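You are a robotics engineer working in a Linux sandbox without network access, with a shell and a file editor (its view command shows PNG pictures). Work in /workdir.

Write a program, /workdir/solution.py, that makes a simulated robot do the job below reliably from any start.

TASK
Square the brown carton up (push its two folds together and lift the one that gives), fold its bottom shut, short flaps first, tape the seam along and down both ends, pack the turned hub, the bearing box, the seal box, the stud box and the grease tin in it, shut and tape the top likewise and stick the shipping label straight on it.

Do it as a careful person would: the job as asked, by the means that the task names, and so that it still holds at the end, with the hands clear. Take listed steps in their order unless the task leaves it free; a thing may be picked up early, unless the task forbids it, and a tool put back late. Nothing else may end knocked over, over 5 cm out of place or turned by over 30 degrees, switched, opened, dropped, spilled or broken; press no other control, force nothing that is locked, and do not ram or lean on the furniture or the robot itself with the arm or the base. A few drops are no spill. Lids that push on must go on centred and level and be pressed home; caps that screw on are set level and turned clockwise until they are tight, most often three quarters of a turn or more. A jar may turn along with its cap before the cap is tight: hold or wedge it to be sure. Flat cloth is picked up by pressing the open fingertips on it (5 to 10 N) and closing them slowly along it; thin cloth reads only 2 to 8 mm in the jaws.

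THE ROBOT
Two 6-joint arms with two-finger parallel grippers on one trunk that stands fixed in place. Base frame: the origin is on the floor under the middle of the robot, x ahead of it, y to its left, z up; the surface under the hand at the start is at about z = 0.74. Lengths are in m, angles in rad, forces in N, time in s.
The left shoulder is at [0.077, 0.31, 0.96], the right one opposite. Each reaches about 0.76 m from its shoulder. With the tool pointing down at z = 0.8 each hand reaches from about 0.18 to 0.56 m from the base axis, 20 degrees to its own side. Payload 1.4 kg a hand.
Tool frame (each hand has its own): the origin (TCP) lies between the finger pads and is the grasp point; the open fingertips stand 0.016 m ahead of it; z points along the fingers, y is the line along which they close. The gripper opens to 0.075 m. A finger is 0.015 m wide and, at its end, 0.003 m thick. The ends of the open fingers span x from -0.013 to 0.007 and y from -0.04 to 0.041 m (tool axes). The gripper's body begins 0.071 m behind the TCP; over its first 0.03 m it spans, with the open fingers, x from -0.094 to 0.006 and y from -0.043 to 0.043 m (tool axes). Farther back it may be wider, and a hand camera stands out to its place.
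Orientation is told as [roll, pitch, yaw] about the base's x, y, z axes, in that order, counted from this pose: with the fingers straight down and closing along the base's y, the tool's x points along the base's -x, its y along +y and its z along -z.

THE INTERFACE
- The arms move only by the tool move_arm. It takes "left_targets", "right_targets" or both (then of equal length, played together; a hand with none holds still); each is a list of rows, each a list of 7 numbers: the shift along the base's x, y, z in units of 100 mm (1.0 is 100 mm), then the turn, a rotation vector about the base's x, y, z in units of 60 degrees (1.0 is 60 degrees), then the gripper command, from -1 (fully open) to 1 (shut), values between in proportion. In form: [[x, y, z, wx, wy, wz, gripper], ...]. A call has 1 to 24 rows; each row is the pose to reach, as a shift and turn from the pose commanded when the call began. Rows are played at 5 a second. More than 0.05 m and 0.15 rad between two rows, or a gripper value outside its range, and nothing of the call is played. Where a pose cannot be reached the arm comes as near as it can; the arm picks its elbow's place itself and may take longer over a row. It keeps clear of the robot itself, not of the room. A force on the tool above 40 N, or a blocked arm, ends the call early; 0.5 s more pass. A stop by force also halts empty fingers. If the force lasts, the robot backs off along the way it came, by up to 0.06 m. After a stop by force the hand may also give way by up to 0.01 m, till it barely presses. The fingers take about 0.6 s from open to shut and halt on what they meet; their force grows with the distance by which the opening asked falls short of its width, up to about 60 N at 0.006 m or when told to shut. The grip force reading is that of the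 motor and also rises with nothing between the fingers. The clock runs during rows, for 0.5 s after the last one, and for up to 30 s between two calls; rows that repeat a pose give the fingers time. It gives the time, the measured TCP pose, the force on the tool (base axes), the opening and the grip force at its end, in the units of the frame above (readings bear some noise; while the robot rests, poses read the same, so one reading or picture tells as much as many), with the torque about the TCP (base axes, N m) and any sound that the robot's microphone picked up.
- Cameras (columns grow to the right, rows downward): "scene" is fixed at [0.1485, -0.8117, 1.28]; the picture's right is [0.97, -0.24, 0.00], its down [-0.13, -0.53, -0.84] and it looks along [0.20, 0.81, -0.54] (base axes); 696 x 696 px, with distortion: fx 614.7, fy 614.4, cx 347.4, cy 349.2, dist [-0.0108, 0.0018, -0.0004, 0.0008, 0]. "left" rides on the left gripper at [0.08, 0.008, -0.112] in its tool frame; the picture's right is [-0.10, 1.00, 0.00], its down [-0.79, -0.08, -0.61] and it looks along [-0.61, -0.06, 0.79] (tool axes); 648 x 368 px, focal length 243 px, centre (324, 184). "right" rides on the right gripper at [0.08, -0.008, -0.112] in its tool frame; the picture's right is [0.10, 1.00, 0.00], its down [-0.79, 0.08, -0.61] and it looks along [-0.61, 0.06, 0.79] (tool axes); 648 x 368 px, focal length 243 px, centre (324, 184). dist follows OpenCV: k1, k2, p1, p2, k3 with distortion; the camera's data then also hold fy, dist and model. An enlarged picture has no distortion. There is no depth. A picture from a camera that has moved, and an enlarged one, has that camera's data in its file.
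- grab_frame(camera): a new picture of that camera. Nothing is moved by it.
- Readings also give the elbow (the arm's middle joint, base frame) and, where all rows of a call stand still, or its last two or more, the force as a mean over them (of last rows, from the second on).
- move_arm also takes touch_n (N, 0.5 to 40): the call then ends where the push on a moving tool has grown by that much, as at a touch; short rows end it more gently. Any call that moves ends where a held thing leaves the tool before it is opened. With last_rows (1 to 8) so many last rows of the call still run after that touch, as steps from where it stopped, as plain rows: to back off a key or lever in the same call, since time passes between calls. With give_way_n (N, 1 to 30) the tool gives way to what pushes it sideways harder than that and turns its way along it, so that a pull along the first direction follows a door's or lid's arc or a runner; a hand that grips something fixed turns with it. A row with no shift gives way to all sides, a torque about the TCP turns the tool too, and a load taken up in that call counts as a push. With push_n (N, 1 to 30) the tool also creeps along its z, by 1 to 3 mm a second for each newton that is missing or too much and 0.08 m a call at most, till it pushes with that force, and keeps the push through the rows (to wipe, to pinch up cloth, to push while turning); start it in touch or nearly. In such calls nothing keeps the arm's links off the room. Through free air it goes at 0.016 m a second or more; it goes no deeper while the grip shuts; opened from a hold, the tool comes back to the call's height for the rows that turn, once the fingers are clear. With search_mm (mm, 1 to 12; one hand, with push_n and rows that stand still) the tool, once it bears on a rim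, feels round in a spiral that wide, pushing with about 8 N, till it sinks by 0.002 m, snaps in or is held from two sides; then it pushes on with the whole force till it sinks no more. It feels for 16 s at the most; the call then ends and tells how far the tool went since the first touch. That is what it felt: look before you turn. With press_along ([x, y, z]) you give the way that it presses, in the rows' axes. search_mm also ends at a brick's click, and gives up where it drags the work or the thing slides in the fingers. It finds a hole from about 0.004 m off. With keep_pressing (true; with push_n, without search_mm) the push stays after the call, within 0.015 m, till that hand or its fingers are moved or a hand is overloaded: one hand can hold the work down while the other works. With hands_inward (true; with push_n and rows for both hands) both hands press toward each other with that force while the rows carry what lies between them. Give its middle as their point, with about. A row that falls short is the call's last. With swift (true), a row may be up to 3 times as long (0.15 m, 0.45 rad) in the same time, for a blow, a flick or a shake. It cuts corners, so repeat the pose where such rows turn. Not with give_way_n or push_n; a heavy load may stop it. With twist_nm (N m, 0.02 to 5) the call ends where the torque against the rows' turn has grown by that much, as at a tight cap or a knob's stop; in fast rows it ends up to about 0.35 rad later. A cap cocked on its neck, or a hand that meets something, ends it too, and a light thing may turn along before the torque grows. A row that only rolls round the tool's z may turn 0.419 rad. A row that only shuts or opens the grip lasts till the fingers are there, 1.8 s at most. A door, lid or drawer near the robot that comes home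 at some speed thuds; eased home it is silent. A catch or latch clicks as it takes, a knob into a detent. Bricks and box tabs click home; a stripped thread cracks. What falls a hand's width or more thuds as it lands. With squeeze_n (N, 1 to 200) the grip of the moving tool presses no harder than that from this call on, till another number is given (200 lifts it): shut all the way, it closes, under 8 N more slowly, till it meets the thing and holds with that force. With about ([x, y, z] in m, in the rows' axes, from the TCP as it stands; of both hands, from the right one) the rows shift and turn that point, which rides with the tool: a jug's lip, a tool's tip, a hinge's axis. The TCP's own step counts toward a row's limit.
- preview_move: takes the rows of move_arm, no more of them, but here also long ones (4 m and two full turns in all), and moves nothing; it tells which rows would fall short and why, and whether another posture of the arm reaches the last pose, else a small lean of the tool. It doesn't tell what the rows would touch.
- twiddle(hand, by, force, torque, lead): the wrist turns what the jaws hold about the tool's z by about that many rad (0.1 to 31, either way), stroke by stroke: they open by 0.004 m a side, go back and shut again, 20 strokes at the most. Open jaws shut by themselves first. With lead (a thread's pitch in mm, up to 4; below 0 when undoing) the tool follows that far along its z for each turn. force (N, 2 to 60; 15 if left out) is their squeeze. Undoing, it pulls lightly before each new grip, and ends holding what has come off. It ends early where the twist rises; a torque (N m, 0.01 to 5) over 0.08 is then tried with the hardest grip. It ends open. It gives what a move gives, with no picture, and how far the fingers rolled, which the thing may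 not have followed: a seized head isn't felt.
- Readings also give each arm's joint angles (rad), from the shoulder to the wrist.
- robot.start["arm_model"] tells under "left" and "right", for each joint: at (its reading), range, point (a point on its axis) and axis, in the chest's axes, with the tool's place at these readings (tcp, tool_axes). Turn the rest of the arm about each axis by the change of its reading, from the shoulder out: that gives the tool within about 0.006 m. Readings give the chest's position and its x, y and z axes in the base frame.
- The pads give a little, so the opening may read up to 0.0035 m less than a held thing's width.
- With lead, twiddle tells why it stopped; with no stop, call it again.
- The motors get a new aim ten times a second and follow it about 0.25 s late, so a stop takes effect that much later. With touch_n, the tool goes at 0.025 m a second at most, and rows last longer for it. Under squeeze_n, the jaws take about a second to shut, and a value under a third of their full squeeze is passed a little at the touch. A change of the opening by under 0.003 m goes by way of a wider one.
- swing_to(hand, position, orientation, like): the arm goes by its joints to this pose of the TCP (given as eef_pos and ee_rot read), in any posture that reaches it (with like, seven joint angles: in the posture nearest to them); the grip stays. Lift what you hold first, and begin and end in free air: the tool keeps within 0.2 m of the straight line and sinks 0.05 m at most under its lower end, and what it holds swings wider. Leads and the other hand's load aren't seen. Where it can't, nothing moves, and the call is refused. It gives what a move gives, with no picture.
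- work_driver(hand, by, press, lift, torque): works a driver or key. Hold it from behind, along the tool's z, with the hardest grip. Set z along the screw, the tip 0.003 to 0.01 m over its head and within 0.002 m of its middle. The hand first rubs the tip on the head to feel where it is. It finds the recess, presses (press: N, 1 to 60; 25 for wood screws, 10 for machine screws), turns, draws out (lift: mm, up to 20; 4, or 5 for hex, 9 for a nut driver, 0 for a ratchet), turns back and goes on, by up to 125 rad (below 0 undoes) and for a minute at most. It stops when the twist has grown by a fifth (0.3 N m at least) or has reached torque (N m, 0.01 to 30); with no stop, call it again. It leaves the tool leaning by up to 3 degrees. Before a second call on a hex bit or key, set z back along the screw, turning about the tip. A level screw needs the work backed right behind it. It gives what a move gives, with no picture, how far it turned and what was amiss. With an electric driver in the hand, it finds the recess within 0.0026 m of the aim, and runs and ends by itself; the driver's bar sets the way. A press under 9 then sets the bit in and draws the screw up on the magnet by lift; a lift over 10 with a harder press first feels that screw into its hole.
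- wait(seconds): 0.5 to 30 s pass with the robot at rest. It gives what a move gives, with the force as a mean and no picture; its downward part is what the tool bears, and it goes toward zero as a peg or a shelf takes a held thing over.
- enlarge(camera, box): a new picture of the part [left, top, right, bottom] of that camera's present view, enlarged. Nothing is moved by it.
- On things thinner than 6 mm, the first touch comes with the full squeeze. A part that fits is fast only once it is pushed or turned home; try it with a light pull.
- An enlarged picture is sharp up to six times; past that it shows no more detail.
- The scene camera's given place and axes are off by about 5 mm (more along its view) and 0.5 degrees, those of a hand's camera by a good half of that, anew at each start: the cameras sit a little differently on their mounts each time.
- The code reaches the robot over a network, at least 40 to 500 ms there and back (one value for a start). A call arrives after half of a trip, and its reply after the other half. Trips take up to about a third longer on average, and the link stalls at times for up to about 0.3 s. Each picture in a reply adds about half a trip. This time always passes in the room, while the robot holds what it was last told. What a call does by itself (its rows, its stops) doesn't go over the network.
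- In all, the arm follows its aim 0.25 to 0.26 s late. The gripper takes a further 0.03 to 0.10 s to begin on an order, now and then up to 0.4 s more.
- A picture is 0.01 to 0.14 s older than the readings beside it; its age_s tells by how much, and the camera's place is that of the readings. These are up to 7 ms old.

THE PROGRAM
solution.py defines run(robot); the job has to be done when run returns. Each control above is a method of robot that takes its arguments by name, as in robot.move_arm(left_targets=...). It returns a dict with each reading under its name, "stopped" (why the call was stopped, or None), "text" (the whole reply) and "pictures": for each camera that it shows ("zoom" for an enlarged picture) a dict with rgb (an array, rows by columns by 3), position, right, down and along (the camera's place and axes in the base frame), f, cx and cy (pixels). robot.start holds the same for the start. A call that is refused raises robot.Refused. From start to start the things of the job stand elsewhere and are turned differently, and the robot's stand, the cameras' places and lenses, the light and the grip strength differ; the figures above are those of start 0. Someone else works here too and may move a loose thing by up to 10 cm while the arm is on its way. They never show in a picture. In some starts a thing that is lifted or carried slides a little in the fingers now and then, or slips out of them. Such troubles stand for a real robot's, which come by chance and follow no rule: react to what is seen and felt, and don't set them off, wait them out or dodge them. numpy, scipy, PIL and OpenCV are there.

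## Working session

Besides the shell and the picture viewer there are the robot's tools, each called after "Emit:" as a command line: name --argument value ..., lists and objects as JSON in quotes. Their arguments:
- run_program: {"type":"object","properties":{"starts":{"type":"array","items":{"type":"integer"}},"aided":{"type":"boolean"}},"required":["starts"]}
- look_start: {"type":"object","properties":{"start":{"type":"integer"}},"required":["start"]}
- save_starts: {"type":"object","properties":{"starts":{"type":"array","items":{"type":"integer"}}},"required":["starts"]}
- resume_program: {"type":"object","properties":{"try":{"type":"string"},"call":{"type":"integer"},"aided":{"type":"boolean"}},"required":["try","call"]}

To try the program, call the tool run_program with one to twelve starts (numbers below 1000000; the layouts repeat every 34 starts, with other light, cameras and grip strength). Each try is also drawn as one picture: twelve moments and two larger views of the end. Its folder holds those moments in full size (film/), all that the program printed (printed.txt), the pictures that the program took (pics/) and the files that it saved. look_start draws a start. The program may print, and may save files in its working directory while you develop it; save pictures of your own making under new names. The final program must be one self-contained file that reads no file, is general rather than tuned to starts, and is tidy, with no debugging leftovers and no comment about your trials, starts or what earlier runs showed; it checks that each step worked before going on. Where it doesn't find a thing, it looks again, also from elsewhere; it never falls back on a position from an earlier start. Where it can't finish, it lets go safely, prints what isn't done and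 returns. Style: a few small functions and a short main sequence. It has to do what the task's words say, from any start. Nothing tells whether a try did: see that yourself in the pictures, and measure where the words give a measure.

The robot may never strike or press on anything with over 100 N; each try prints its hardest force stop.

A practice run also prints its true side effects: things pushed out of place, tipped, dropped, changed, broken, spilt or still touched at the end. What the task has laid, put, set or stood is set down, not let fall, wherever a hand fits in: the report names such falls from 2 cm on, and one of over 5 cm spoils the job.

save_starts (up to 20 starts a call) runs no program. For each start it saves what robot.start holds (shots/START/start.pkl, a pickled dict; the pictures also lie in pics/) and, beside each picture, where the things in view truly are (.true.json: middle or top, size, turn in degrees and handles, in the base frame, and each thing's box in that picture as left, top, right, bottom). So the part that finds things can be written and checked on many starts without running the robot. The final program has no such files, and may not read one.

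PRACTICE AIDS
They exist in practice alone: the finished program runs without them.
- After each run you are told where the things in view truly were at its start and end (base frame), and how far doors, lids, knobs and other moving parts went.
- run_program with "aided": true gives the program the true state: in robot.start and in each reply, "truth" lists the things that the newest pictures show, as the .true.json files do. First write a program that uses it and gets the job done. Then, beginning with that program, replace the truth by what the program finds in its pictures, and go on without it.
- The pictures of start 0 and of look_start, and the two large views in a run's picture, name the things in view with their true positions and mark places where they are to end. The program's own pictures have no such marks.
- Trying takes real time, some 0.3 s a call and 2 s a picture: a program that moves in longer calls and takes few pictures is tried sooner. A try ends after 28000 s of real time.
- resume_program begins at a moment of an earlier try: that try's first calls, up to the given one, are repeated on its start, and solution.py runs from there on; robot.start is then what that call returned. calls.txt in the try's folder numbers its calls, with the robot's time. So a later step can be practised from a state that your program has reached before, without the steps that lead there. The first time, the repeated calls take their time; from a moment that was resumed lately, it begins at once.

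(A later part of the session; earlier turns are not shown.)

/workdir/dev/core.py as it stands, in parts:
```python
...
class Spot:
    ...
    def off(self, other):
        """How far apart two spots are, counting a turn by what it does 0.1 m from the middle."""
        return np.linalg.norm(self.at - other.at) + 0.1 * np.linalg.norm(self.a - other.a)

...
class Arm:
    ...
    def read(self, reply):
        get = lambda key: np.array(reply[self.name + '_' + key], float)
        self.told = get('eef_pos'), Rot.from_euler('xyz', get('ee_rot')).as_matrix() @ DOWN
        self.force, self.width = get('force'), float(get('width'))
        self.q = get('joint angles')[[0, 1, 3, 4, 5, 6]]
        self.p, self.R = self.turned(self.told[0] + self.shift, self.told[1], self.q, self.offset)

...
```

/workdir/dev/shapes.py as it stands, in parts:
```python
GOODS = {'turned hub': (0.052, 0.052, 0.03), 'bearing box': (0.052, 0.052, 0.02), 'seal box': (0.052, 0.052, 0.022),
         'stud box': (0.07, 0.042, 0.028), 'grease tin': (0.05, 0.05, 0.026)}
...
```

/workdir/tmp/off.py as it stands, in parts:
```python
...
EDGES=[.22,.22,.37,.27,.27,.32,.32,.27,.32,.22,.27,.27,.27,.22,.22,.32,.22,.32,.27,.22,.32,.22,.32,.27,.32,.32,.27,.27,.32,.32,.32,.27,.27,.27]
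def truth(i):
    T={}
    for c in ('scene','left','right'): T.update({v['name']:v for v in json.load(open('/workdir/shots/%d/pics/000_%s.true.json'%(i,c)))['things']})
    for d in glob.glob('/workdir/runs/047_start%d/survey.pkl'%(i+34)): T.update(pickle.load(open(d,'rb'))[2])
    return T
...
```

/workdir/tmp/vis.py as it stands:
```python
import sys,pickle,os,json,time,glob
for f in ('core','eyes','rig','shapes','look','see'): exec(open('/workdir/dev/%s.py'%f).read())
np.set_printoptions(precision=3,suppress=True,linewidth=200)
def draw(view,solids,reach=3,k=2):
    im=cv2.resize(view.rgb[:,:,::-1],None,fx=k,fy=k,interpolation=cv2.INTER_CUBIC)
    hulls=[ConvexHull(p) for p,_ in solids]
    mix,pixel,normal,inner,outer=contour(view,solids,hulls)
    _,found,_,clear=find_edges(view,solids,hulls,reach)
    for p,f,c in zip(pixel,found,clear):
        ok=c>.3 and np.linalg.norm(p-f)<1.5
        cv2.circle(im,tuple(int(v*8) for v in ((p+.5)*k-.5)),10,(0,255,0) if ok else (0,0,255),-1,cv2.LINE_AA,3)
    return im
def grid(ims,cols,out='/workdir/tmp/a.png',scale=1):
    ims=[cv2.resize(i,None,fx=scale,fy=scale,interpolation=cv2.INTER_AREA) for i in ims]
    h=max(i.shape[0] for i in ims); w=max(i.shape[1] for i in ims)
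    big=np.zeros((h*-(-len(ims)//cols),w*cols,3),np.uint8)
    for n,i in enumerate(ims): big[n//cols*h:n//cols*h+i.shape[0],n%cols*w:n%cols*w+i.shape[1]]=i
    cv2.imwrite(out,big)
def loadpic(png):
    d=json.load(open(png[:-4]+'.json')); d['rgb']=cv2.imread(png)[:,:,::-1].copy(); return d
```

```bash
cd /workdir && cat dev/look.py dev/shapes.py dev/dbg.py dev/dev_run.py
```

```text
def ring(radius, z, count=8):
    return np.array([ORIGIN(radius * c, radius * s, z) for s, c in map(sincos, np.arange(count) * 360 / count)])


def inside(solids):
    """A few points well within each solid, with its colour."""
    few = lambda points: points[::2] if len(points) == 8 else points[1::6]
    return [(0.7 * few(points) + 0.3 * points.mean(axis=0), colour) for points, colour in solids]


def coloured(views, points, colour):
    """How surely these points have a colour, by all views that show them."""
    total = seen = 0.0
    for view in views:
        weight = view.sees(points)
        total, seen = total + weight * sample(view.share(colour), view.project(points)), seen + weight
    return total / (seen + 0.3)


def search(views, probes, places, headings):
    """The spot, of these places and headings, at which most probes (points and their colour) are right, and its score."""
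    scores = [np.mean([np.log(0.05 + coloured(views, places[:, None] + (points - ORIGIN.at) @ turn(Z, way).T, colour).mean(axis=1))
                       for points, colour in probes], axis=0) for way in headings]
    k, j = np.unravel_index(np.argmax(scores), np.shape(scores))
    return Spot(places[j], headings[k]), float(np.exp(scores[k][j]))


def around(spot, reach, step):
    """Places on the table round a spot."""
    shifts = np.arange(-round(reach / step), round(reach / step) + 1) * step
    return spot.at + np.array([(x, y, 0) for x in shifts for y in shifts if np.hypot(x, y) <= reach + step / 2])


def table_places(step):
    return np.array([(x, y, TABLE) for x in np.arange(0.2, 0.78, step) for y in np.arange(-0.8, 0.52, step)])


def clear_of(places, blocks):
    """The places that lie on none of these blocks."""
    for at, R, half in blocks:
        places = places[(np.abs((places - at) @ R)[:, :2] > half[:2] + 0.015).any(axis=1)]
    return places


def find(views, probes, solids, places, headings, turns=(0,), least=0.3):
    """Where a thing stands: its colours lead to it and its outline has to fit. None if it is not seen."""
    for _ in range(4):
        start, score = search(views, probes, places, headings)
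        start, score = search(views, probes, around(start, 0.012, 0.004), start.heading + vec(-7, 0, 7)[:len(headings)])
        found = max((fit(views, lambda x: solids(Spot(x, x[2])), vec(*start.at[:2], start.heading + by),
                         vec(0.02, 0.02, 20), (10, 6, 4, 3, 3)) for by in turns), key=lambda found: found.quality)
        log('find', found.numbers, 'score %.2f q %.2f' % (score, found.quality))  # DEV
        if score > 0.33 and found.quality > least:
            return Spot(found.numbers, found.numbers[2])
        places = clear_of(places, [start.block((0.03, 0.03, 0.03))])
    return None


def find_good(views, name, places):
    height = GOODS[name][2]
    rim = ring(0.015, height) if name in ROUND else np.vstack([ring(0.026, height), ring(0.024, 0.006)])
    probes = [(rim, PAINT[name]), (ring(0.014, height), 'thing')]
    plain = PAINT[name] == 'grey'
    if plain:
        probes = 2 * probes + [(pair, 'table') for pair in ring(0.04, height).reshape(4, 2, 3)]
    turns = [0] if name in ROUND else range(0, 180 if name == 'stud box' else 90, 30)
    return find(views, probes, lambda spot: good_solids(name, spot), places, [0], turns, 0.42 if plain else 0.3)


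def find_gun(views, places, headings):
    probes = inside(lying_gun(ORIGIN))[1::2] + [(ring(0.046, 0.054) + (0.037, 0.0085, 0), 'brown')]
    return find(views, probes, lying_gun, places, headings)


def find_label(views, places, headings):
    paper = np.array([ORIGIN(u, v, LABEL_HEIGHT) for u in (-0.04, 0.0, 0.04) for v in (-0.024, 0.024)])
    beside = np.array([ORIGIN(u, v, 0.07) for u, v in ((0, -0.043), (0, 0.043), (0.04, -0.043), (0.04, 0.043), (0.065, 0))])
    return find(views, [(paper, 'white'), (beside, 'dark')], label_solids, places, headings)


def free_table(views, flat, things):
    """The least and greatest x and y of the table in front of the leaflet."""
    xs, ys = np.arange(0.15, 0.85, 0.004), np.arange(-0.95, 0.65, 0.01)
    places = np.array([[(x, y, TABLE) for y in ys] for x in xs])
    bare = np.all([(np.abs((places - at) @ R)[..., :2] > half[:2] + 0.01).any(axis=2) for at, R, half in things], axis=0)
    blue, near = coloured(views, places, 'table'), bare & (np.abs(ys - flat.at[1] - 0.05) < 0.35)
    rows = (blue * near).sum(axis=1) / near.sum(axis=1)
    edge = xs[np.argmax(rows[3:] - rows[:-3]) + 2]
    white = ((coloured(views, places, 'white') > 0.5) & near).sum(axis=1)
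    sides = ys[blue[(xs > edge) & (xs < edge + 0.3)].mean(axis=0) > 0.3]
    return vec(edge, sides.min()), vec(min(xs[(white > 5) & (xs > edge + 0.25)], default=0.85), sides.max())


def within(places, low, high):
    return places[((places[:, :2] > low) & (places[:, :2] < high)).all(axis=1)]


def find_flat(views):
    """The flat carton, and what its outline tells of the cameras' errors."""
    flat = flat_carton(ORIGIN)._replace(spot=ORIGIN)
    spot, _ = search(views, [(np.vstack([points for points, _ in inside(flat.solids())])[::2], 'brown')],
                     table_places(0.025), range(-135, -44, 15))
    found = fit(views, lambda x: flat._replace(spot=Spot(x, x[2])).solids(), vec(*spot.at[:2], spot.heading),
                vec(0.03, 0.03, 15), (36, 26, 18, 12, 8, 5, 3, 3), CAMERA_DOUBT)
    return flat._replace(spot=Spot(found.numbers, found.numbers[2])), found


def fit_carton(views, carton, loose=True):
    """The carton adjusted to the pictures, and the share of its outline that they show."""
    if min(carton.flaps[[0, 2]]) > 40:
        carton, loose = carton.bent((1, 3), 90), loose * np.array([True, False, True, False])
    made = lambda x: carton._replace(spot=Spot(x, x[2]), wall=max(x[3], 0.5), flaps=np.r_[x[4:], carton.flaps[4:]])
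    found = fit(views, lambda x: made(x).solids(), vec(*carton.spot.at[:2], carton.spot.heading, carton.wall, *carton.flaps[:4]),
                vec(0.02, 0.02, 10, 10, *np.where(loose * carton.standing, [20] * 4, 1.5)), (24, 16, 10, 6, 4, 3))
    return made(found.numbers), found.quality


def find_carton(views, guesses, loose):
    """The guess that fits best; if none does, the carton is sought farther afield. None if it is not seen."""
    carton, quality = max((fit_carton(views, guess, loose) for guess in guesses), key=lambda found: found[1])
    log('carton q %.2f' % quality)  # DEV
    if quality < 0.6:
        points = np.vstack([points for points, _ in inside(carton._replace(spot=ORIGIN).solids())])[::2]
        spot = search(views, [(points, 'brown')], around(guesses[0].spot, 0.13, 0.015),
                      guesses[0].spot.heading + np.arange(-30, 31, 10))[0]
        carton, quality = max([(carton, quality)] + [fit_carton(views, guess._replace(spot=spot), loose) for guess in guesses]
                              + [fit_carton(views, guess) for guess in guesses[0].variants()],
                              key=lambda found: found[1])
        log('carton sought q %.2f' % quality)  # DEV
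    return carton if quality > 0.45 else None


def fit_label(views, guess, z, droop, doubt):
    """The spot of a loose label whose near end is at a height, and the share of its outline that the views show."""
    def sheet(x):
        spot = Spot(x, x[2])
        R = spot.R @ turn(Y, x[4])
        return [(cuboid(Block(spot(-0.035, 0, x[3]) + 0.035 * R[:, 0], R, vec(0.05, 0.032, 0.0003))), 'white')]
    found = fit(views, sheet, vec(*guess.at[:2], guess.heading, z, droop), vec(0.008, 0.008, 8, 0.003, doubt), (28, 18, 10, 6, 4, 3))
    return Spot(found.numbers, found.numbers[2]), found.quality


def taped_share(views, points, normal, across):
    """The share of these points of the carton at which a strip is redder than the card to both sides of it."""
    best = np.zeros(len(points))
    for view in views:
        band = lambda offsets: points[:, None] + np.outer(offsets, across)
        red = lambda offsets: sample(view.tint[..., 0], view.project(band(offsets))).mean(axis=1)
        seen = view.sees(band((-0.04, 0, 0.04))).min(axis=1) * (unit(view.at - points[0]) @ normal > 0.15)
        best = np.maximum(best, seen * np.min([red(side * vec(0.005, 0.01)) - red(side * vec(0.04, 0.05)) for side in (1, -1)], axis=0))
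    log('note tape', (100 * best).round().astype(int))  # DEV
    return np.mean(best > 0.03)
GOODS = {'turned hub': (0.052, 0.052, 0.03), 'bearing box': (0.052, 0.052, 0.02), 'seal box': (0.052, 0.052, 0.022),
         'stud box': (0.07, 0.042, 0.028), 'grease tin': (0.05, 0.05, 0.026)}
PAINT = {'stud box': 'yellow', 'seal box': 'green', 'bearing box': 'blue', 'grease tin': 'red', 'turned hub': 'grey'}
ROUND = ('turned hub', 'grease tin')
LONG, WIDE, HIGH, FLAP, BOARD = 0.21, 0.15, 0.092, 0.0755, 0.003
GUN_HEIGHT, LABEL_HEIGHT, LABEL_BERTH = 0.028, 0.075, 0.039
ORIGIN = Spot((0, 0), 0)


class Carton(namedtuple('Carton', 'spot standing wall flaps')):
    """Where the carton's middle is, whether it stands on an end, and the angles of its walls and flaps.

    The flaps go near, right, far, left: first those on top, or toward the robot while it lies, then the others."""

    def boards(self):
        sine, cosine = sincos(self.wall)
        long, short = LONG * X, WIDE * (cosine * X + sine * Z)
        corners = (0 * X, long, long + short, short) + 0.004 * max(cosine, 0) ** 2 * np.outer((0, 0, 1, 1), Z)
        boards = []
        for k, side in enumerate((long, short, -long, -short)):
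            along, length, half = unit(side), np.linalg.norm(side), HIGH / 2 - 0.003 * (k % 2)
            inward = np.cross(along, Y)
            middle = corners[k] + (side - long - short) / 2
            boards.append(Block(middle, np.c_[along, Y, inward], vec(length / 2 + BOARD / 2, half, BOARD / 2)))
            for end, angle in ((-Y, self.flaps[k]), (Y, self.flaps[k + 4])):
                out = sincos(angle)[1] * end + sincos(angle)[0] * inward
                boards.append(Block(middle + half * end + out * FLAP / 2, np.c_[along, out, np.cross(along, out)],
                                    vec(length / 2 - 0.002, FLAP / 2, BOARD / 2)))
        R, at = self.spot.R @ turn(X, -90 * self.standing), self.spot(0, 0, self.middle)
        return [Block(at + R @ board.at, R @ board.R, board.half) for board in boards]

    def solids(self):
        return [(cuboid(board), 'brown') for board in self.boards()]

    @property
    def middle(self):
        if not self.standing:
            return (WIDE * sincos(self.wall)[0] + BOARD) / 2
        return HIGH / 2 + (BOARD / 2 if self.flaps[4] > 45 else FLAP)

    @property
    def rim(self):
        return self.middle + HIGH / 2

    @property
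    def base(self):
        """The spot of the wall on which it lies."""
        return self.spot.moved(-WIDE / 2 * sincos(self.wall)[1])

    def opened(self, wall):
        return self._replace(spot=self.base.moved(WIDE / 2 * sincos(wall)[1]), wall=wall)

    def rolled(self, spot):
        return Carton(spot, not self.standing, 90, np.roll(self.flaps, 4 * self.standing))

    def hull(self):
        corners = (np.vstack([cuboid(board) for board in self.boards()]) - self.spot.at) @ self.spot.R
        low, high = corners.min(axis=0), corners.max(axis=0)
        return Block(self.spot(*(low + high) / 2), self.spot.R, (high - low) / 2)

    def variants(self):
        """The shapes that it may have taken."""
        if not self.standing:
            return [self.opened(wall) for wall in (2, 15, 45, 75, 110)]
        return [self.bent((1, 3), short).bent((0, 2), long)
                for short, long in ((-35, 0), (0, 0), (50, 0), (88, 0), (90, (0, 50)), (90, 50), (90, 90))]

    def bent(self, which, angle):
        flaps = self.flaps.copy()
        flaps[list(which)] = angle
        return self._replace(flaps=flaps)


def flat_carton(base):
    return Carton(base, False, 90, np.zeros(8)).opened(2.0)


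def good_solids(name, spot):
    if name == 'grease tin':
        return [(drum(spot, 0.025, 0.016, 0.026), 'red')]
    if name == 'turned hub':
        return [(drum(spot, 0.0265, 0.005, 0.009), 'thing'), (drum(spot, 0.0185, 0.009, 0.03), 'thing')]
    return [(cuboid(spot.block(GOODS[name])), 'thing')]


def gun_solids(at, R):
    """The tape gun with its middle at a point, its length along R's x and its roll's axis along R's z."""
    parts = [(drum(ORIGIN, 0.054, -0.022, 0.026, 0.037, 0.0085), 'brown'),
             (drum(ORIGIN, 0.036, 0.0262, 0.027, 0.037, 0.0085), 'red'),
             (drum(ORIGIN, 0.012, -0.023, 0.025, 0.1415, -0.0505), 'thing'),
             (cuboid(Block(ORIGIN(-0.09, -0.017, 0.001), ORIGIN.R, vec(0.063, 0.0095, 0.015))), 'red')]
    return [(at + (points - ORIGIN.at) @ R.T, colour) for points, colour in parts]


def lying_gun(spot):
    return gun_solids(spot(0, 0, GUN_HEIGHT), spot.R)


def label_solids(spot):
    """The label, and the feeder that it juts out of."""
    return [(cuboid(Block(spot(0, 0, LABEL_HEIGHT), spot.R, vec(0.05, 0.032, 0.0003))), 'white'),
            (cuboid(spot.block((0.108, 0.11, 0.073), 0.035)), 'thing')]


# ---- development only ----
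import os, time, json, pickle, glob
np.set_printoptions(precision=3, suppress=True, linewidth=200)
_log = open('trace.txt', 'a')
TRUTH, SEEN = {}, []
def log(*a):
    print(*a, file=_log, flush=True)
def _trace(self, arm, reply):
    extra = [k + ':' + str(reply[k])[:80] for k in reply if not k.startswith(('left_', 'right_', 'chest')) and k not in ('truth', 'pictures', 'text', 'time', 'stopped') and 'joints allow' not in k and 'stop' not in k]
    f = lambda v, k=1: ','.join('%d' % round(x * k) for x in v)
    log(arm.name[0].upper(), 't%.0f' % reply['time'], 'at', f(arm.at, 1000), 'e', f(arm.at - arm.aim.at, 1000),
        'd', f(np.degrees(rotvec(arm.R @ arm.aim.R.T))), 'F', f(arm.force), 'w%.1f' % (1000 * arm.width), 'c%d/%d' % (1000 * np.linalg.norm(arm.sent[0] - arm.p), np.degrees(np.linalg.norm(rotvec(arm.sent[1] @ arm.R.T)))), reply['stopped'] or '', *extra)
Rig.trace = _trace
def last_pic():
    return os.path.basename(max(glob.glob('pics/*.png') or ['-']))[:-4]
def start_no():
    return int(os.getcwd().rsplit('start', 1)[1].split('_')[0])
def wrap(d, p): return (d + p / 2) % p - p / 2
class Spy:
    def __init__(self, robot): self.r, self.start, self.Refused, self.t = robot, robot.start, robot.Refused, robot.start['time']
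    def __getattr__(self, name):
        def call(**k):
            r = getattr(self.r, name)(**k); self.t = r.get('time', self.t)
            if name in ('move_arm',): TRUTH.clear()
            for t in r.get('truth') or []: TRUTH[t['name'].replace('brown carton ', '')] = t
            return r
        return call
_view = Eyes.view
def _view2(self, picture, holder=None):
    with open('views.pkl', 'ab') as f:
        pickle.dump((last_pic(), {k: v for k, v in picture.items() if k != 'rgb'}, holder and holder.name, {k: v for k, v in RIG.reply.items() if k.startswith(('left_', 'right_', 'time'))}, self.errors, [a.held for a in self.arms], getattr(RIG, 'carton', None) and (RIG.carton.spot.at, RIG.carton.spot.heading, *RIG.carton[1:]), dict(TRUTH)), f)
    return _view(self, picture, holder)
Eyes.view = _view2
def nows():
    return ' '.join('%s=%d' % (''.join(w[0] for w in k.split()), round(v['now'])) for k, v in sorted(TRUTH.items()) if 'now' in v and abs(v['now']) > 2 and k not in ('back wall', 'right wall'))
def check_carton(rig):
    c, t = rig.carton, TRUTH.get('brown carton'); e = ''
    if t:
        sn, co = sincos(c.wall)
        front = c.base(0, 0) if not c.standing else c.spot(-.075 * co, -.0735 * sn) if c.flaps[4] < 45 else c.spot(0, .0735)
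        e = 'err %d,%d,%.0f' % (*((front - t['centre']) @ c.spot.R * 1000)[:2].round(), wrap(c.spot.heading - t['yaw'], 180)) + (' tilt %s' % t.get('tilt') if abs(wrap(t.get('tilt', 0), 90)) > 2 else '')
    log('##', last_pic()[:3], '%.3f,%.3f,%.0f w%.0f' % (*c.spot.at[:2], c.spot.heading, c.wall), c.flaps[:4].round().astype(int), e, nows())
def check_spot(rig, name, s):
    t = TRUTH.get(name)
    log('#', name[:8], '%.3f,%.3f,%.0f' % (*s.at[:2], s.heading), 'err %d,%d,%.0f' % (*((s.at - t['centre']) * 1000)[:2].round(), wrap(s.heading - t['yaw'], 1 if name in ROUND else 90)) if t else '')
def shot(rig, tag, p, size=.45):
    rig.eyes.close_up(p, size); log('shot', last_pic()[:3], tag, nows())
def freeze(v):
    return ('Spot', v.at, v.heading) if isinstance(v, Spot) else (type(v).__name__, *map(freeze, v)) if isinstance(v, tuple) and hasattr(v, '_fields') else {k: freeze(x) for k, x in v.items()} if isinstance(v, dict) else ('T', *map(freeze, v)) if isinstance(v, tuple) else ('v', v)
def thaw(v):
    return {k: thaw(x) for k, x in v.items()} if isinstance(v, dict) else v[1] if v[0] == 'v' else Spot(*v[1:]) if v[0] == 'Spot' else tuple(map(thaw, v[1:])) if v[0] == 'T' else globals()[v[0]](*map(thaw, v[1:]))
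def checkpoint(rig, k, name):
    rig.note(rig.robot.wait(seconds=0.5))
    state = {n: freeze(v) for n, v in vars(rig).items() if n not in ('robot', 'left', 'right', 'arms', 'reply', 'eyes')}
    pickle.dump((name, state, rig.eyes.errors, [{n: freeze(v) for n, v in vars(a).items()} for a in rig.arms], rig.start0), open('/workdir/ckpt/%d_%.2f.pkl' % (start_no(), rig.robot.t), 'wb'))
    log('=====', name, 't=%.2f' % rig.robot.t, 'cpu %.0f' % time.process_time(), time.strftime('%T'))
def resumed(robot):
    global RIG
    s = robot.start
    if s['time'] < 1:
        RIG = Rig(Spy(robot)); RIG.start0 = {k: v for k, v in s.items() if k != 'truth'}
        pickle.dump(RIG.start0, open('start.pkl', 'wb'))
        return RIG, None
    f = min(glob.glob('/workdir/ckpt/%d_*.pkl' % start_no()), key=lambda f: abs(float(f.split('_')[-1][:-4]) - s['time']))
    name, state, errors, arms, start0 = pickle.load(open(f, 'rb')); log('resume', f, name, s['time'])
    spy = Spy(robot); spy.start = start0; pickle.dump(start0, open('start.pkl', 'wb'))
    RIG = rig = Rig(spy); rig.eyes.learn(errors, [])
    for n, v in state.items(): setattr(rig, n, thaw(v))
    for a, d in zip(rig.arms, arms): vars(a).update({n: thaw(v) for n, v in d.items()})
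    rig.note(s)
    return rig, name
def run_steps(robot, steps):
    rig, name = resumed(robot)
    names = [n for n, _ in steps]
    for k, (n, step) in list(enumerate(steps))[names.index(name) if name else 0:]:
        if k and n != name: checkpoint(rig, k, n)
        try: step(rig)
        except Exception as e:
            import traceback; log('note FAIL', n, repr(e), [(f.name, f.lineno) for f in traceback.extract_tb(e.__traceback__)][2:]); print('FAIL', n, repr(e)[:100]); return
    checkpoint(rig, 99, 'end')


NAMES = 'survey room square stand short long tape flip pack short2 long2 tape2 label home park'.split()
def run(robot):
    run_steps(robot, list(zip(NAMES, [step for _, step in STEPS] + [let_go])))
```

```bash
cd /workdir && cat dev/label.py dev/eyes.py; cat sum.sh at.sh tmp/off.py tmp/p2.py
```

```text
def pinch_aim(label, z, style, back=0.0, width=0.0):
    """The aim for jaws over and under the label's near end."""
    faced = facing(label.heading + style[0], *style[1:])
    return Aim(label(-0.035, 0, z) - back * unit(faced[:, 2] * (1, 1, 0)), faced, jaws(width))


def label_style(rig, carton):
    """How the left hand can both take the label and lay it on the carton, and how easy that is."""
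    L, berth = rig.left, carton.spot.moved(0, LABEL_BERTH)
    near, shut = rig.others(('label', 'feeder', 'carton')), carton.bent(range(4), 90).hull()

    def eases(style):
        yield from (rig.ease(L, pinch_aim(rig.label, LABEL_HEIGHT + up, style, back, 0.03), near + [shut]) for up, back in ((0, 0), (0, 0.035), (0.07, 0.03)))
        yield from (rig.ease(L, pinch_aim(berth, carton.rim + 0.006, style, back), near) for back in (0, 0.04))
    return best_of([(off, lean, roll) for off in (0, -15, 15, -30) for lean in (75, 68, 82) for roll in (-90, 90)], eases, 0.1)


def take_label(rig):
    """Pinch the end that juts out and peel the label off its feeder."""
    L, before = rig.left, rig.label
    park(rig, rig.right)
    rig.travel({L: Aim(before(-0.06, 0, 0.17), facing(heading(before.at - L.shoulder), 35), OPEN)})
    label = see_label(rig, before)
    rig.pinch, ease = label_style(rig, rig.carton)
    log('note pinch', rig.pinch, ease)  # DEV
    aim = lambda up, *how: pinch_aim(label, LABEL_HEIGHT + up, rig.pinch, *how)
    rig.travel({L: aim(0.015, 0.035, 0.03)})
    for back in (0.028, 0):
        rig.follow({L: [aim(0, back, 0.03)]}, speed=0.05)
        rig.settle(L)
    rig.go(L, grip=SHUT, hold=3)
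    L.work_with(FINGERTIP, NO_LOAD, [(0, 0, z, 0.035) for z in (0.04, 0.08)])
    rig.follow({L: [aim(0.07, 0.035)]}, speed=0.04)


def lay_label(rig):
    """Lay the label on the far long flap, pin it with the right hand and draw the left one out from under it."""
    L, R = rig.arms
    aim = lambda up, *how: pinch_aim(berth, top + up, rig.pinch, *how)
    top, berth = rig.carton.rim + 0.003, rig.carton.spot.moved(0, LABEL_BERTH)
    watch = Aim(berth(0.07, 0, top + 0.11), facing(berth.heading + 150, 15), SHUT)
    goal = berth = arrive(rig, {L: aim(0.07), R: watch}).spot.moved(0, LABEL_BERTH)
    rig.follow({L: [aim(0.052)]}, speed=0.1)
    rig.settle(L)
    seen = see_held_label(rig, berth, top + 0.052)
    berth = Spot(goal.at - (seen(-0.035) - berth(-0.035)), 2 * goal.heading - seen.heading)
    for up in (0.045, 0.025, 0.012, 0.004):
        rig.follow({L: [aim(up)]}, speed=0.04)
        rig.settle(L, within=0.002, tries=1)
    rig.follow({R: [Aim(goal(0.025, 0, top + 0.02))]}, speed=0.1)
    rig.settle(R, within=0.002)
    rig.follow({R: [Aim(goal(0.025, 0, top), push=-7 * Z)]}, speed=0.04, hold=2)
    L.work_with(FINGERTIP)
    rig.follow({L: [aim(0.007, 0, 0.008)]}, hold=2)
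    rig.follow({L: [aim(0.007, 0.045, 0.008)]}, speed=0.03)
    rig.follow({L: [aim(0.06, 0.07, 0.008)], R: [Aim(goal(0.025, 0, top + 0.02))]}, speed=0.1)
    park(rig, L)


def inspect_label(rig):
    way = heading(rig.carton.spot.at - rig.right.shoulder)
    rig.travel({rig.right: Aim(Spot(rig.carton.spot(0, LABEL_BERTH), way)(-0.04, 0, rig.carton.rim + 0.11), facing(way, 12), SHUT)})
    return see_laid_label(rig)


def smooth_label(rig, label):
    """Stroke the label down from its middle to both ends, along its middle and along its edges."""
    R = rig.right
    faced = facing(heading(label.at - R.shoulder), 25)
    for v in (0, -0.021, 0.021):
        for way in (-1, 1):
            aim = lambda u, up, press=0: Aim(label(u * way, v, rig.carton.rim + 0.003 + up), faced, SHUT, -press * Z)
            rig.follow({R: [aim(0, 0.015)]}, speed=0.1)
            rig.settle(R, within=0.003)
            rig.follow({R: [aim(0, 0, 8), aim(0.02, 0, 8), aim(0.05, 0, 8), aim(0.05, 0.015)]}, speed=0.04)


def stick_label(rig):
    def step():
        if not len(rig.left.held):
            bring(rig, station)
            take_label(rig)
        lay_label(rig)
        rig.stuck_on = True
    rig.stuck_on, station = False, labelling_station(rig)[0]
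    until(rig, 'lay the label on the carton', lambda: rig.stuck_on, step, 4)
    smooth_label(rig, inspect_label(rig))
    askew = inspect_label(rig).heading - rig.carton.spot.heading
    if abs(askew) > 8:
        raise Stuck(f'the label is {abs(askew):.0f} degrees askew')
TABLE_TINT = vec(-0.185, 0.225)
Fit = namedtuple('Fit', 'numbers spread quality errors moves')
CAMERA_DOUBT = np.r_[np.tile([0.012, 0.015, 0.02, 0.04, 0.03, 0.05] + [0.003] * 3 + [0.0015] * 3 + [0.004] * 3, 2), [0.006] * 3, [0.009] * 3]
CUBE = np.array([(x, y, z) for x in (-1, 1) for y in (-1, 1) for z in (-1, 1)], float)
BALL = np.array([v / np.linalg.norm(v) for v in np.mgrid[-1:2, -1:2, -1:2].reshape(3, -1).T if v.any()])
FINGER = np.array([(0.008, -0.002, 0.019), (-0.012, -0.002, 0.019), (0.008, 0.005, 0.019), (0.008, -0.002, -0.07),
                   (0.008, 0.028, -0.05), (-0.075, -0.002, -0.065), (-0.075, 0.03, -0.065)])
PALM = Block(vec(-0.044, 0, -0.085), np.eye(3), vec(0.052, 0.056, 0.018))


def ramp(value, low, high):
    return np.clip((value - low) / (high - low), 0, 1)


def cuboid(block):
    return block.at + (CUBE * block.half) @ block.R.T


def drum(spot, radius, low, high, u=0.0, v=0.0):
    """The corners of an upright cylinder."""
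    return np.array([spot(u + radius * c, v + radius * s, z) for s, c in map(sincos, range(0, 360, 20)) for z in (low, high)])


class View(Camera):
    """A picture sorted by colour, with the part that the robot leaves open and the ways its camera may be off."""

    def __init__(self, picture, pivot, basis, doubt):
        super().__init__(picture)
        self.pivot, self.basis, self.doubt = pivot, basis, np.repeat(doubt, 3)
        logs = np.log(cv2.GaussianBlur(self.rgb.astype(np.float32), (0, 0), 0.6) + 4)
        self.light, tint = logs.mean(axis=2), logs[..., ::2] - logs[..., 1:2]
        bluish = (np.abs(tint - TABLE_TINT) < 0.11).all(axis=2) & (self.light > 3.8)
        if bluish.mean() > 0.02:
            tint = tint + TABLE_TINT - np.median(tint[bluish], axis=0)
        self.light -= np.median(self.light[bluish]) if bluish.mean() > 0.02 else 4.6
        self.tint, self.maps, self.open = tint, {}, np.pad(np.ones_like(self.light)[3:-3, 3:-3], 3)

    def hide(self, points):
        """Leave out what lies behind the hull of these points."""
        points = points[(points - self.at) @ self.R[:, 2] > 0.02]
        if len(points) > 2:
            cv2.fillConvexPoly(self.open, cv2.convexHull(self.project(points).astype(np.int32)), 0)

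    def share(self, colour):
        """How surely each pixel has this colour."""
        if colour not in self.maps:
            self.maps[colour] = COLOURS[colour](*np.moveaxis(self.tint, 2, 0), self.light).astype(np.float32)
        return self.maps[colour]

    def sees(self, points):
        return sample(self.open, self.project(points)) * ((points - self.at) @ self.R[:, 2] > 0.03)

    def moved(self, by):
        view, R = copy(self), Rot.from_rotvec(by[3:]).as_matrix()
        view.at, view.R, view.pivot = self.pivot + R @ (self.at - self.pivot) + by[:3], R @ self.R, self.pivot + by[:3]
        return view


def hued(hue, spread, strength):
    def share(red, blue, light):
        off = np.abs((np.degrees(np.arctan2(blue, red)) - hue + 180) % 360 - 180)
        return ramp(off, spread + 6, spread - 6) * ramp(np.hypot(red, blue), 0.6 * strength, 1.4 * strength)
    return share


def table_like(red, blue, light):
    return ramp(np.hypot(red - 1.1 * TABLE_TINT[0], blue - 1.1 * TABLE_TINT[1]), 0.24, 0.12)


COLOURS = {'brown': hued(-52, 22, 0.18), 'red': hued(-5, 20, 0.45), 'yellow': hued(-80, 10, 0.5),
           'green': hued(-145, 25, 0.3), 'blue': hued(130, 20, 0.58), 'table': table_like,
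           'thing': lambda *pixel: 1 - table_like(*pixel),
           'white': lambda red, blue, light: ramp(np.hypot(red, blue), 0.22, 0.12) * ramp(light, 0.15, 0.5),
           'grey': lambda red, blue, light: ramp(np.hypot(red, blue), 0.2, 0.1) * ramp(light, -0.7, -0.4),
           'dark': lambda red, blue, light: ramp(light, -0.05, -0.4)}


def first_hits(eye, rays, hulls):
    """Which hull each ray meets first (-1 for none), and how far along it."""
    depths = np.full((len(hulls) + 1, len(rays)), 1e3)
    for k, hull in enumerate(hulls):
        slope = rays @ hull.equations[:, :3].T + 1e-12
        depth = -(hull.equations @ np.r_[eye, 1]) / slope
        enter, leave = np.where(slope < 0, depth, 0).max(axis=1), np.where(slope > 0, depth, 1e3).min(axis=1)
        depths[k + 1] = np.where(np.maximum(enter, 0) < leave, enter, 2e3)
    return depths.argmin(axis=0) - 1, depths.min(axis=0)


def contour(view, solids, hulls, spacing=0.006):
    """Points on the visible outlines of solids: as mixes of all corners, with pixel, normal and what lies to each side."""
    corners = np.vstack([points for points, _ in solids])
    rows, first = [], 0
    for k, hull in enumerate(hulls):
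        front = hull.equations @ np.r_[view.at, 1] > 0
        for face, side in zip(*np.nonzero(front[:, None] & ~front[hull.neighbors])):
            i, j = np.delete(hull.simplices[face], side) + first
            if np.cross(corners[i] - view.at, corners[j] - view.at) @ (hull.points.mean(axis=0) - view.at) < 0:
                i, j = j, i
            count = int(np.linalg.norm(corners[i] - corners[j]) / spacing + 0.3)
            rows += [(k, i, j, (step + 0.5) / count) for step in range(count)]
        first += len(hull.points)
    own, i, j, part = np.reshape(rows, (-1, 4)).T
    mix = np.eye(len(corners))[i.astype(int)] * (1 - part[:, None]) + np.eye(len(corners))[j.astype(int)] * part[:, None]
    points = mix @ corners
    pixel = view.project(points)
    along = view.project(points + 0.01 * (corners[j.astype(int)] - corners[i.astype(int)])) - pixel
    normal = along[:, ::-1] * (1, -1) / (np.linalg.norm(along, axis=1, keepdims=True) + 1e-9)
    seen = view.sees(points) > 0.5
    if not seen.any():
        return mix[seen], pixel[seen], normal[seen], own[seen], own[seen]
    mix, pixel, normal, own = mix[seen], pixel[seen], normal[seen], own[seen]
    inner, near = first_hits(view.at, view.rays(pixel - 0.05 * normal), hulls)
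    outer, far = first_hits(view.at, view.rays(pixel + 2.5 * normal), hulls)
    colours = np.array([colour for _, colour in solids] + ['none'])
    seen = (inner == own) & (far > near + np.where(colours[inner] == colours[outer], 0.012, -0.001))
    return mix[seen], pixel[seen], normal[seen], inner[seen], outer[seen]


def sample(image, pixels):
    return map_coordinates(image, (pixels[..., 1], pixels[..., 0]), order=1, mode='nearest', prefilter=False)


def find_edges(view, solids, hulls, reach):
    """For points on the outlines, where the picture has the edge that belongs there, and how clearly."""
    mix, pixel, normal, inner, outer = contour(view, solids, hulls)
    if not len(mix):
        return mix, pixel, normal, np.zeros(0)
    steps = np.arange(-reach - 3, reach + 3.1, 0.5)
    lines = pixel[:, None] + steps[:, None] * normal[:, None]
    drop = lambda values: uniform_filter1d(values[:, :-6] - values[:, 6:], 5, axis=1)
    colours = np.array([colour for _, colour in solids] + ['none'])
    clear = 0.6 * ramp(np.abs(drop(sample(view.light, lines))), 0.03, 0.3) * (reach < 7)
    for colour in set(colours[inner]):
        outline = (colours[inner] == colour) & (colours[outer] != colour)
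        if outline.any():
            clear[outline] = drop(sample(view.share(colour), lines[outline]))
    clear, steps = clear * sample(view.open, lines)[:, 3:-3], steps[3:-3]
    best = (clear * (1 - 0.35 * np.abs(steps / reach))).argmax(axis=1)
    peak = np.maximum(clear - 0.7 * clear[np.arange(len(best)), best, None], 0) * (np.abs(steps - steps[best, None]) < 2.6)
    offset = peak @ steps / (peak.sum(axis=1) + 1e-9)
    return mix, pixel + offset[:, None] * normal, normal, ramp(clear[np.arange(len(best)), best], 0.15, 0.6)


def fit(views, model, guess, doubt, reaches=(20, 12, 6, 4, 3), shared=0.0):
    """Adjust a model's numbers, and the cameras, till its outlines lie on the edges in the pictures.

    Gives the numbers, their spread, the share of the outline that was found and the cameras' shared errors."""
    count = len(guess)
    lift = np.hstack([np.vstack([view.basis for view in views]) * shared,
                      np.diag(np.concatenate([view.doubt for view in views]))]).reshape(len(views), 6, -1)
    x = np.zeros(count + lift.shape[2])
    for reach in reaches:
        numbers, moves = guess + doubt * x[:count], lift @ x[count:]
        solids = model(numbers)
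        hulls = [ConvexHull(points) for points, _ in solids]
        edges = [find_edges(view.moved(move), solids, hulls, reach) for view, move in zip(views, moves)]
        clear = np.concatenate([edge[3] for edge in edges])

        def misses(solids, moves):
            corners = np.vstack([points for points, _ in solids])
            return np.concatenate([((view.moved(move).project(mix @ corners) - found) * normal).sum(axis=1)
                                   for view, move, (mix, found, normal, _) in zip(views, moves, edges)])

        miss = misses(solids, moves)
        by_number = [(misses(model(numbers + step), moves) - miss) * 100 for step in np.diag(doubt) / 100]
        by_move = [(misses(solids, moves + step) - miss) * 1e4 for step in np.eye(6) / 1e4]
        by_move = np.einsum('kn,nkj->jn', by_move, np.repeat(lift, [len(edge[3]) for edge in edges], axis=0))
        slope, step = np.vstack([*by_number, by_move]), np.zeros(len(x))
        for width in np.geomspace(reach, reach / 4, 6):
            weight = clear / (1 + ((miss + step @ slope) / width) ** 2) ** 2 / (2 + reach ** 2 / 4)
            spread = np.linalg.inv((slope * weight) @ slope.T + np.eye(len(x)))
            step = -spread @ ((slope * weight) @ miss + x)
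        x = x + step
    slack = [max(2, 0.002 * view.K[0, 0] / np.linalg.norm(solids[0][0][0] - view.at)) for view in views]
    found = clear * (np.abs(miss + step @ slope) < np.repeat(slack, [len(edge[3]) for edge in edges]))
    return Fit(guess + doubt * x[:count], doubt * np.sqrt(np.diag(spread)[:count]), found.sum() / (len(found) + 10),
               shared * x[count:count + len(CAMERA_DOUBT)], lift @ x[count:])


class Eyes:
    """The three cameras, with what is known of their errors: each arm's joints and mount, and the fixed one's place."""

    def __init__(self, robot, arms):
        self.robot, self.arms, self.errors = robot, arms, np.zeros(len(CAMERA_DOUBT))
        self.usual = {arm: arm.levers(arm.solve(vec(0.38, arm.shoulder[1] / 2, 0.88), facing(0, 10))[0])[0] for arm in arms}
        self.scene = Camera(robot.start['pictures']['scene'])

    def view(self, picture, holder=None):
        basis, at = np.zeros((6, len(self.errors))), np.array(picture['position'], float)
        if holder:
            (pivot, R), (shifts, turns), none = holder.told, holder.levers(holder.q), np.zeros((3, 3))
            first = 15 * self.arms.index(holder)
            basis[:, first:first + 15] = np.block([[shifts - self.usual[holder], np.eye(3), R, np.cross(R.T, pivot - at).T],
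                                                   [turns, none, none, R]])
            view = View(picture, pivot, basis, vec(0.0015, 0.006) * (1 + 0.5 * holder.load[0] + 0.3 * np.linalg.norm(holder.aim.push)))
            for side in (1, -1):
                view.hide(pivot + (FINGER * (1, side, 1) + side * holder.width / 2 * Y) @ R.T)
            view.hide(pivot + cuboid(PALM) @ R.T)
        else:
            basis[:, 30:] = np.eye(6)
            view = View(picture, at, basis, (0.0005, 0.0005))
        view = view.moved(basis @ self.errors)
        for arm in self.arms:
            balls = arm.held if arm is holder else arm.balls(arm.q, jaws(arm.width))
            for ball in np.c_[arm.p + balls[:, :3] @ arm.R.T, balls[:, 3]] if arm is holder else balls:
                view.hide(ball[:3] + 1.1 * ball[3] * BALL)
        return view

    def hand(self, arm):
        return self.view(self.robot.grab_frame(camera=arm.name)['pictures'][arm.name], arm)

    def fixed(self):
        return self.view(self.robot.grab_frame(camera='scene')['pictures']['scene'])

    def close_up(self, at, size=0.5):
        """The fixed camera's view of a place, enlarged."""
        whole = vec(*self.scene.rgb.shape[1::-1])
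        half = np.minimum(whole / whole.max() * size / 2 * self.scene.K[0, 0] / np.linalg.norm(at - self.scene.at), whole / 2)
        middle = np.clip(self.scene.project(at), half, whole - half)
        box = [int(v) for v in (*(middle - half), *(middle + half))]
        return self.view(self.robot.enlarge(camera='scene', box=box)['pictures']['zoom'])

    def learn(self, errors, views):
        """Take over newly found errors; gives the views set right."""
        self.errors = self.errors + errors
        for k, arm in enumerate(self.arms):
            arm.offset = self.errors[15 * k:15 * k + 6]
            arm.shift = self.errors[15 * k + 6:15 * k + 9] - self.usual[arm] @ arm.offset
        return [view.moved(view.basis @ errors) for view in views]
#!/bin/bash
# sum.sh starts...: compact trace of the last run of each start
cd /workdir; for s in "$@"; do d=$(ls -d runs/*start$s | tail -1); echo "--- $d"; grep -E "${G:-^(#|=|carry|fold|gun|lip|hook|note|shot|carton s|flat q|table|plan)|reach|heard|force|blocked|left the}" $d/trace.txt | grep -vE "${V:-^$}" | sed -E 's/hand out of reach, approached as far as the arm can://; s/np.float64//g' | cut -c1-${W:-150} | tail -${T:-200}; tail -${P:-3} $d/printed.txt | cut -c1-200; done
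#!/bin/bash
# at.sh run_dir_prefix : call numbers of checkpoints
cd /workdir; for d in runs/$1*; do echo -n "$(basename $d): "; grep "^=====" $d/trace.txt | while read a n t r; do t=${t#t=}; awk -v t=$t -v n=$n '$4=="wait" && ($2-t)^2<0.01 {printf "%s=%s ", n, $1}' $d/calls.txt; done; echo; done
import sys,pickle,os,json,time,glob
for f in ('core','eyes','rig','shapes','look','see')+tuple(os.environ.get('PARTS','box tape goods label plan').split()): exec(open('/workdir/dev/%s.py'%f).read())
np.set_printoptions(precision=3,suppress=True,linewidth=200)
log=check_carton=check_spot=lambda *a:None
def wrap(d,p): return (d+p/2)%p-p/2
EDGES=[.22,.22,.37,.27,.27,.32,.32,.27,.32,.22,.27,.27,.27,.22,.22,.32,.22,.32,.27,.22,.32,.22,.32,.27,.32,.32,.27,.27,.32,.32,.32,.27,.27,.27]
def truth(i):
    T={}
    for c in ('scene','left','right'): T.update({v['name']:v for v in json.load(open('/workdir/shots/%d/pics/000_%s.true.json'%(i,c)))['things']})
    for d in glob.glob('/workdir/runs/047_start%d/survey.pkl'%(i+34)): T.update(pickle.load(open(d,'rb'))[2])
    return T
def layout(i):
    st=pickle.load(open('/workdir/shots/%d/start.pkl'%i,'rb'))
    class Rb: start=st
    rig=Rig(Rb); T=truth(i); rig.goods={}; e=EDGES[i]
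    if 'brown carton' in T: c=T['brown carton']; base=Spot(c['centre'],c['yaw'])
    else:
        c=T['brown carton back wall']['centre']; base=Spot((c[0],c[1]+.15),-90)
    note_carton(rig,flat_carton(base))
    g=T.get('red tape gun'); note_gun(rig,Spot(g['centre'],g['yaw']) if g else Spot((base.at[0]+.04,base.at[1]-.39),5)); rig.gun_home=rig.gun
    l=T['shipping label']; note_label(rig,Spot(l['centre'],wrap(l['yaw']+90,180)))
    for k in GOODS:
        if k in T: note_good(rig,k,Spot(T[k]['centre'],T[k]['yaw']))
    rig.low,rig.high=vec(e,-.95),vec(e+(.34 if i==0 else .38 if i==10 else .42),.35)
    rig.blocks['table'] = Block(vec(rig.low[0] + 0.4, 0, TABLE - 0.1), np.eye(3), vec(0.4, 1, 0.1))
    rig.blocks['leaflet'] = Block(vec(rig.high[0] + 0.145, 0, TABLE + 0.1), turn(Y, 20), vec(0.1, 1, 0.18))
    return rig
exec(open('tmp/off.py').read())
import multiprocessing as mp
def one(i):
    global log
    out=[]; log=lambda *a: out.append(' '.join(map(str,a)))
    rig=layout(i); t=time.time()
    rig.rest=gun_rest(rig); note_gun(rig,rig.rest); out.clear()
    zones=plan_stations(rig)
    pickle.dump(([(s.at,s.heading) for s in (rig.rest,rig.opening,rig.folding,rig.taping)],[tuple(z) for z in zones]),open('tmp/plan_%d.pkl'%i,'wb'))
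    for k in GOODS: rig.blocks.pop(k,None)
    note_carton(rig,both_ends_up(rig.taping)[1].bent(range(4),90)); s,e=labelling_station(rig)
    return '%d %.2f %s lab %.2f,%.2f,%.0f e%.2f %.0fs'%(i,rig.low[0],' '.join(out)[5:],*s.at[:2],s.heading,e,time.time()-t) if s.off(rig.taping)>.001 or e<.06 else '%d %.2f %s %.0fs'%(i,rig.low[0],' '.join(out)[5:],time.time()-t)
if __name__=='__main__':
    ids=list(map(int,sys.argv[1:])) or range(34)
    with mp.Pool(2) as p:
        for r in p.imap(one,ids): print(r.replace('0.','.'),flush=True)
```

```bash
cd /workdir && cat > tmp/l1.py <<'E'
exec(open('tmp/off.py').read())
import re
for i in range(34):
    T=truth(i); f=lambda k: '%3d,%3d,%4d'%(*(np.array(T[k]['centre'][:2])*100),T[k]['yaw']) if k in T else '     -      '
    g=lambda k: '%2d,%3d'%(*(np.array(T[k]['centre'][:2])*100),) if k in T else '   -  '
    print('%2d %.2f'%(i,EDGES[i]),'C',f('brown carton'),'G',f('red tape gun'),'L',g('shipping label'),'|',*[g(k) for k in GOODS])
E
python3 tmp/l1.py; ls runs/062_start112 runs/062_start112/pics | head -40; cat tmp/rv.py tmp/h2.py
```

```text
 0 0.22 C  31,-14, -84 G  44,-51,   0 L 53, 10 | 42,  0 26,  5 43, 10 30, 24 47, 25
 1 0.22 C  42,-20,-124 G  48,-57, -11 L 55,  5 | 27, 13 42, 11 28, 21 36,  0 54, 18
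 2 0.37 C  49,-21, -77 G  59,-55,  31 L 62,  1 | 62, 14 46, -3 52, 14 54,  2 43, 19
 3 0.27 C  50,-26,-104 G      -       L 65,  1 | 50,  7 44, 23 61, 17 54, -5 40, -1
 4 0.27 C  47,-26, -86 G  47,-66,  12 L 54, -5 | 46,  1 42, -6 34,  5 61,-26 55,  7
 5 0.32 C  42,-24, -76 G      -       L 58,  7 | 35, 10 37, -7 45,  6 49, -4 44, 16
 6 0.32 C  43,-27, -62 G  54,-60,   3 L 60, -2 | 47,  6 58,-16 39, 12 38, -3 48, 17
 7 0.27 C  45,-12, -90 G      -       L 56, 11 | 49, 19 34,  2 32, 17 47,  4 33, 25
 8 0.32 C  51,-20,-115 G      -       L 60,  1 | 40, -1 49, 11 59, 19 39, 24 50,  2
 9 0.22 C  41,-17, -86 G      -       L 55,  2 | 44,  7 34,  0 35, 25 47, 18 33, 11
10 0.27 C  52,-29,-108 G      -       L 64, -4 | 43,-12 51,  0 64, 10 46, 14 40,  1
11 0.27 C  46, -6, -95 G      -       L 52, 16 | 29, 28 30,  5 32, 19 41, 11 40, 25
12 0.27 C  42,-28, -79 G      -       L 59,  0 | 30,-13 39, -7 44, 14 48,  1 34, 20
13 0.22 C  37, -8, -87 G  44,-53,   5 L 55, 12 | 39, 20 25,  4 47, 27 33, 11 30, 29
14 0.22 C      -       G      -       L 53, 13 | 35, 25 26,  3 29, 16 44,  5 25, 24
15 0.32 C  43,-19, -60 G      -       L 62,  7 | 43, 16 51,  7 57, 22 41, -1 43, 27
16 0.22 C  33,-20, -96 G  49,-59,  21 L 51, 15 | 27, 14 28,  6 40, 21 38,  0 29, 25
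17 0.32 C  49,-15, -92 G      -       L 66,  5 | 69, 17 42,  6 51, 31 52,  7 57, 22
18 0.27 C  44,-28, -91 G      -       L 61, -4 | 35, 15 37,-12 48, -9 54,  7 43,  8
19 0.22 C  40,-17, -90 G  43,-56,  10 L 51,  6 | 55, -9 25, 25 27,  8 43,  7 48, 17
20 0.32 C  49,-26, -80 G      -       L 59, -1 | 63, 13 39, -3 45, 21 49, -5 48,  5
21 0.22 C  40,-20, -76 G      -       L 47,  0 | 37, -1 26, -5 35,  9 49, 22 35, 17
22 0.32 C  48,-30,-101 G      -       L 61, -9 | 48,  2 38,  0 40, 10 42,-11 62,  2
23 0.27 C      -       G      -       L 58,  5 | 50, 18 31,  4 39, 20 45,  9 47, 32
24 0.32 C  45,-24, -83 G      -       L 58, -3 | 55, 13 40, -5 38,  7 50,  0 46, 12
25 0.32 C  45,-14, -90 G      -       L 60, 10 | 46, 25 61, 21 36, 16 46,  5 33,  0
26 0.27 C  39, -8, -86 G      -       L 50, 16 | 52, 29 31,  9 41, 25 40, 15 32, 25
27 0.27 C  47,-26, -78 G      -       L 61,  1 | 43, -4 35,  3 43,  6 42, 14 30, 18
28 0.32 C  50,-17, -90 G  53,-56,  10 L 61,  6 | 53, 12 66, -4 42, 25 53,  2 39,  7
29 0.32 C  47,-13, -80 G      -       L 56, 11 | 41, 17 34,  7 41, 27 45,  5 51, 24
30 0.32 C  45, -7, -90 G      -       L 56, 16 | 36, 35 37,  9 45, 25 48, 13 31, 26
31 0.27 C  42,-12, -75 G  50,-45,  11 L 60, 15 | 62,-13 36,  7 37, 24 47, 11 46, 25
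32 0.27 C  49,-20,-101 G      -       L 56,  1 | 57, 15 33, 14 35, -2 43, 18 31, 24
33 0.27 C      -       G      -       L 58, 20 | 42, 31 33, -2 43, 10 40, 19 34, 33
runs/062_start112:
calls.txt
film
film.png
pics
printed.txt
solution.py
start.pkl
trace.txt
views.pkl

runs/062_start112/pics:
000_left.json
000_left.png
000_right.json
000_right.png
000_scene.json
000_scene.png
004_left.json
004_left.png
005_right.json
005_right.png
009_left.json
009_left.png
010_right.json
010_right.png
014_left.json
014_left.png
015_right.json
015_right.png
019_left.json
019_left.png
020_right.json
020_right.png
021_scene.json
021_scene.png
036_zoom.json
036_zoom.png
037_left.json
037_left.png
exec(open('/workdir/tmp/vis.py').read())
log=lambda *a:print(*a)
def records(d):
    out=[]; f=open(d+'/views.pkl','rb')
    while True:
        try: out.append(pickle.load(f))
        except EOFError: return out
def rebuild(d,nums):
    class Rb: start=pickle.load(open(d+'/start.pkl','rb'))
    rig=Rig(Rb); views=[]
    for name,pic,holder,reply,errors,held,c,T in records(d):
        if int(name.split('_')[0]) not in nums: continue
        rig.eyes.errors=0*errors; rig.eyes.learn(errors,[]); rig.note(reply)
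        for a,h in zip(rig.arms,held): a.held=h
        pic=dict(pic,rgb=cv2.imread('%s/pics/%s.png'%(d,name))[:,:,::-1].copy())
        views.append(rig.eyes.view(pic,{'left':rig.left,'right':rig.right}.get(holder)))
        carton=c and Carton(Spot(c[0],c[1]),*c[2:])
    return rig,views,carton,T
exec(open('/workdir/tmp/rv.py').read())
import re
log=lambda *a:L.append(a)
for d in ('runs/060_start72','runs/060_start68','runs/060_start85','runs/060_start93','runs/061_start75'):
    recs=records(d); tr=open(d+'/trace.txt').read()
    pairs=[(int(a[0][:3]),int(b[0][:3])) for a,b,c in zip(recs,recs[1:],recs[2:]) if 'zoom' in a[0] and 'right' in b[0] and b[2]=='right' and 'left' not in c[0] and not len(a[5][1]) and 'red tape gun' in b[7]]
    for p in pairs[:3]:
        t=[r for r in recs if r[0].startswith('%03d'%p[1])][0][7]['red tape gun']; g=Spot(t['centre'],t['yaw']); o=[]
        for s in (.45,.33,.25):
            COLOURS['red']=hued(-5,20,s); L=[]
            rig,views,c,T=rebuild(d,p); f=find_gun(views,around(g,.13,.015),g.heading+np.arange(-45,46,15))
            o.append(L[0][-1]+' e%d,%d,%d'%(*((L[0][1][:2]-g.at[:2])*1000),L[0][1][2]-g.heading))
        print(d[5:],p,*o,sep=' | ')
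```

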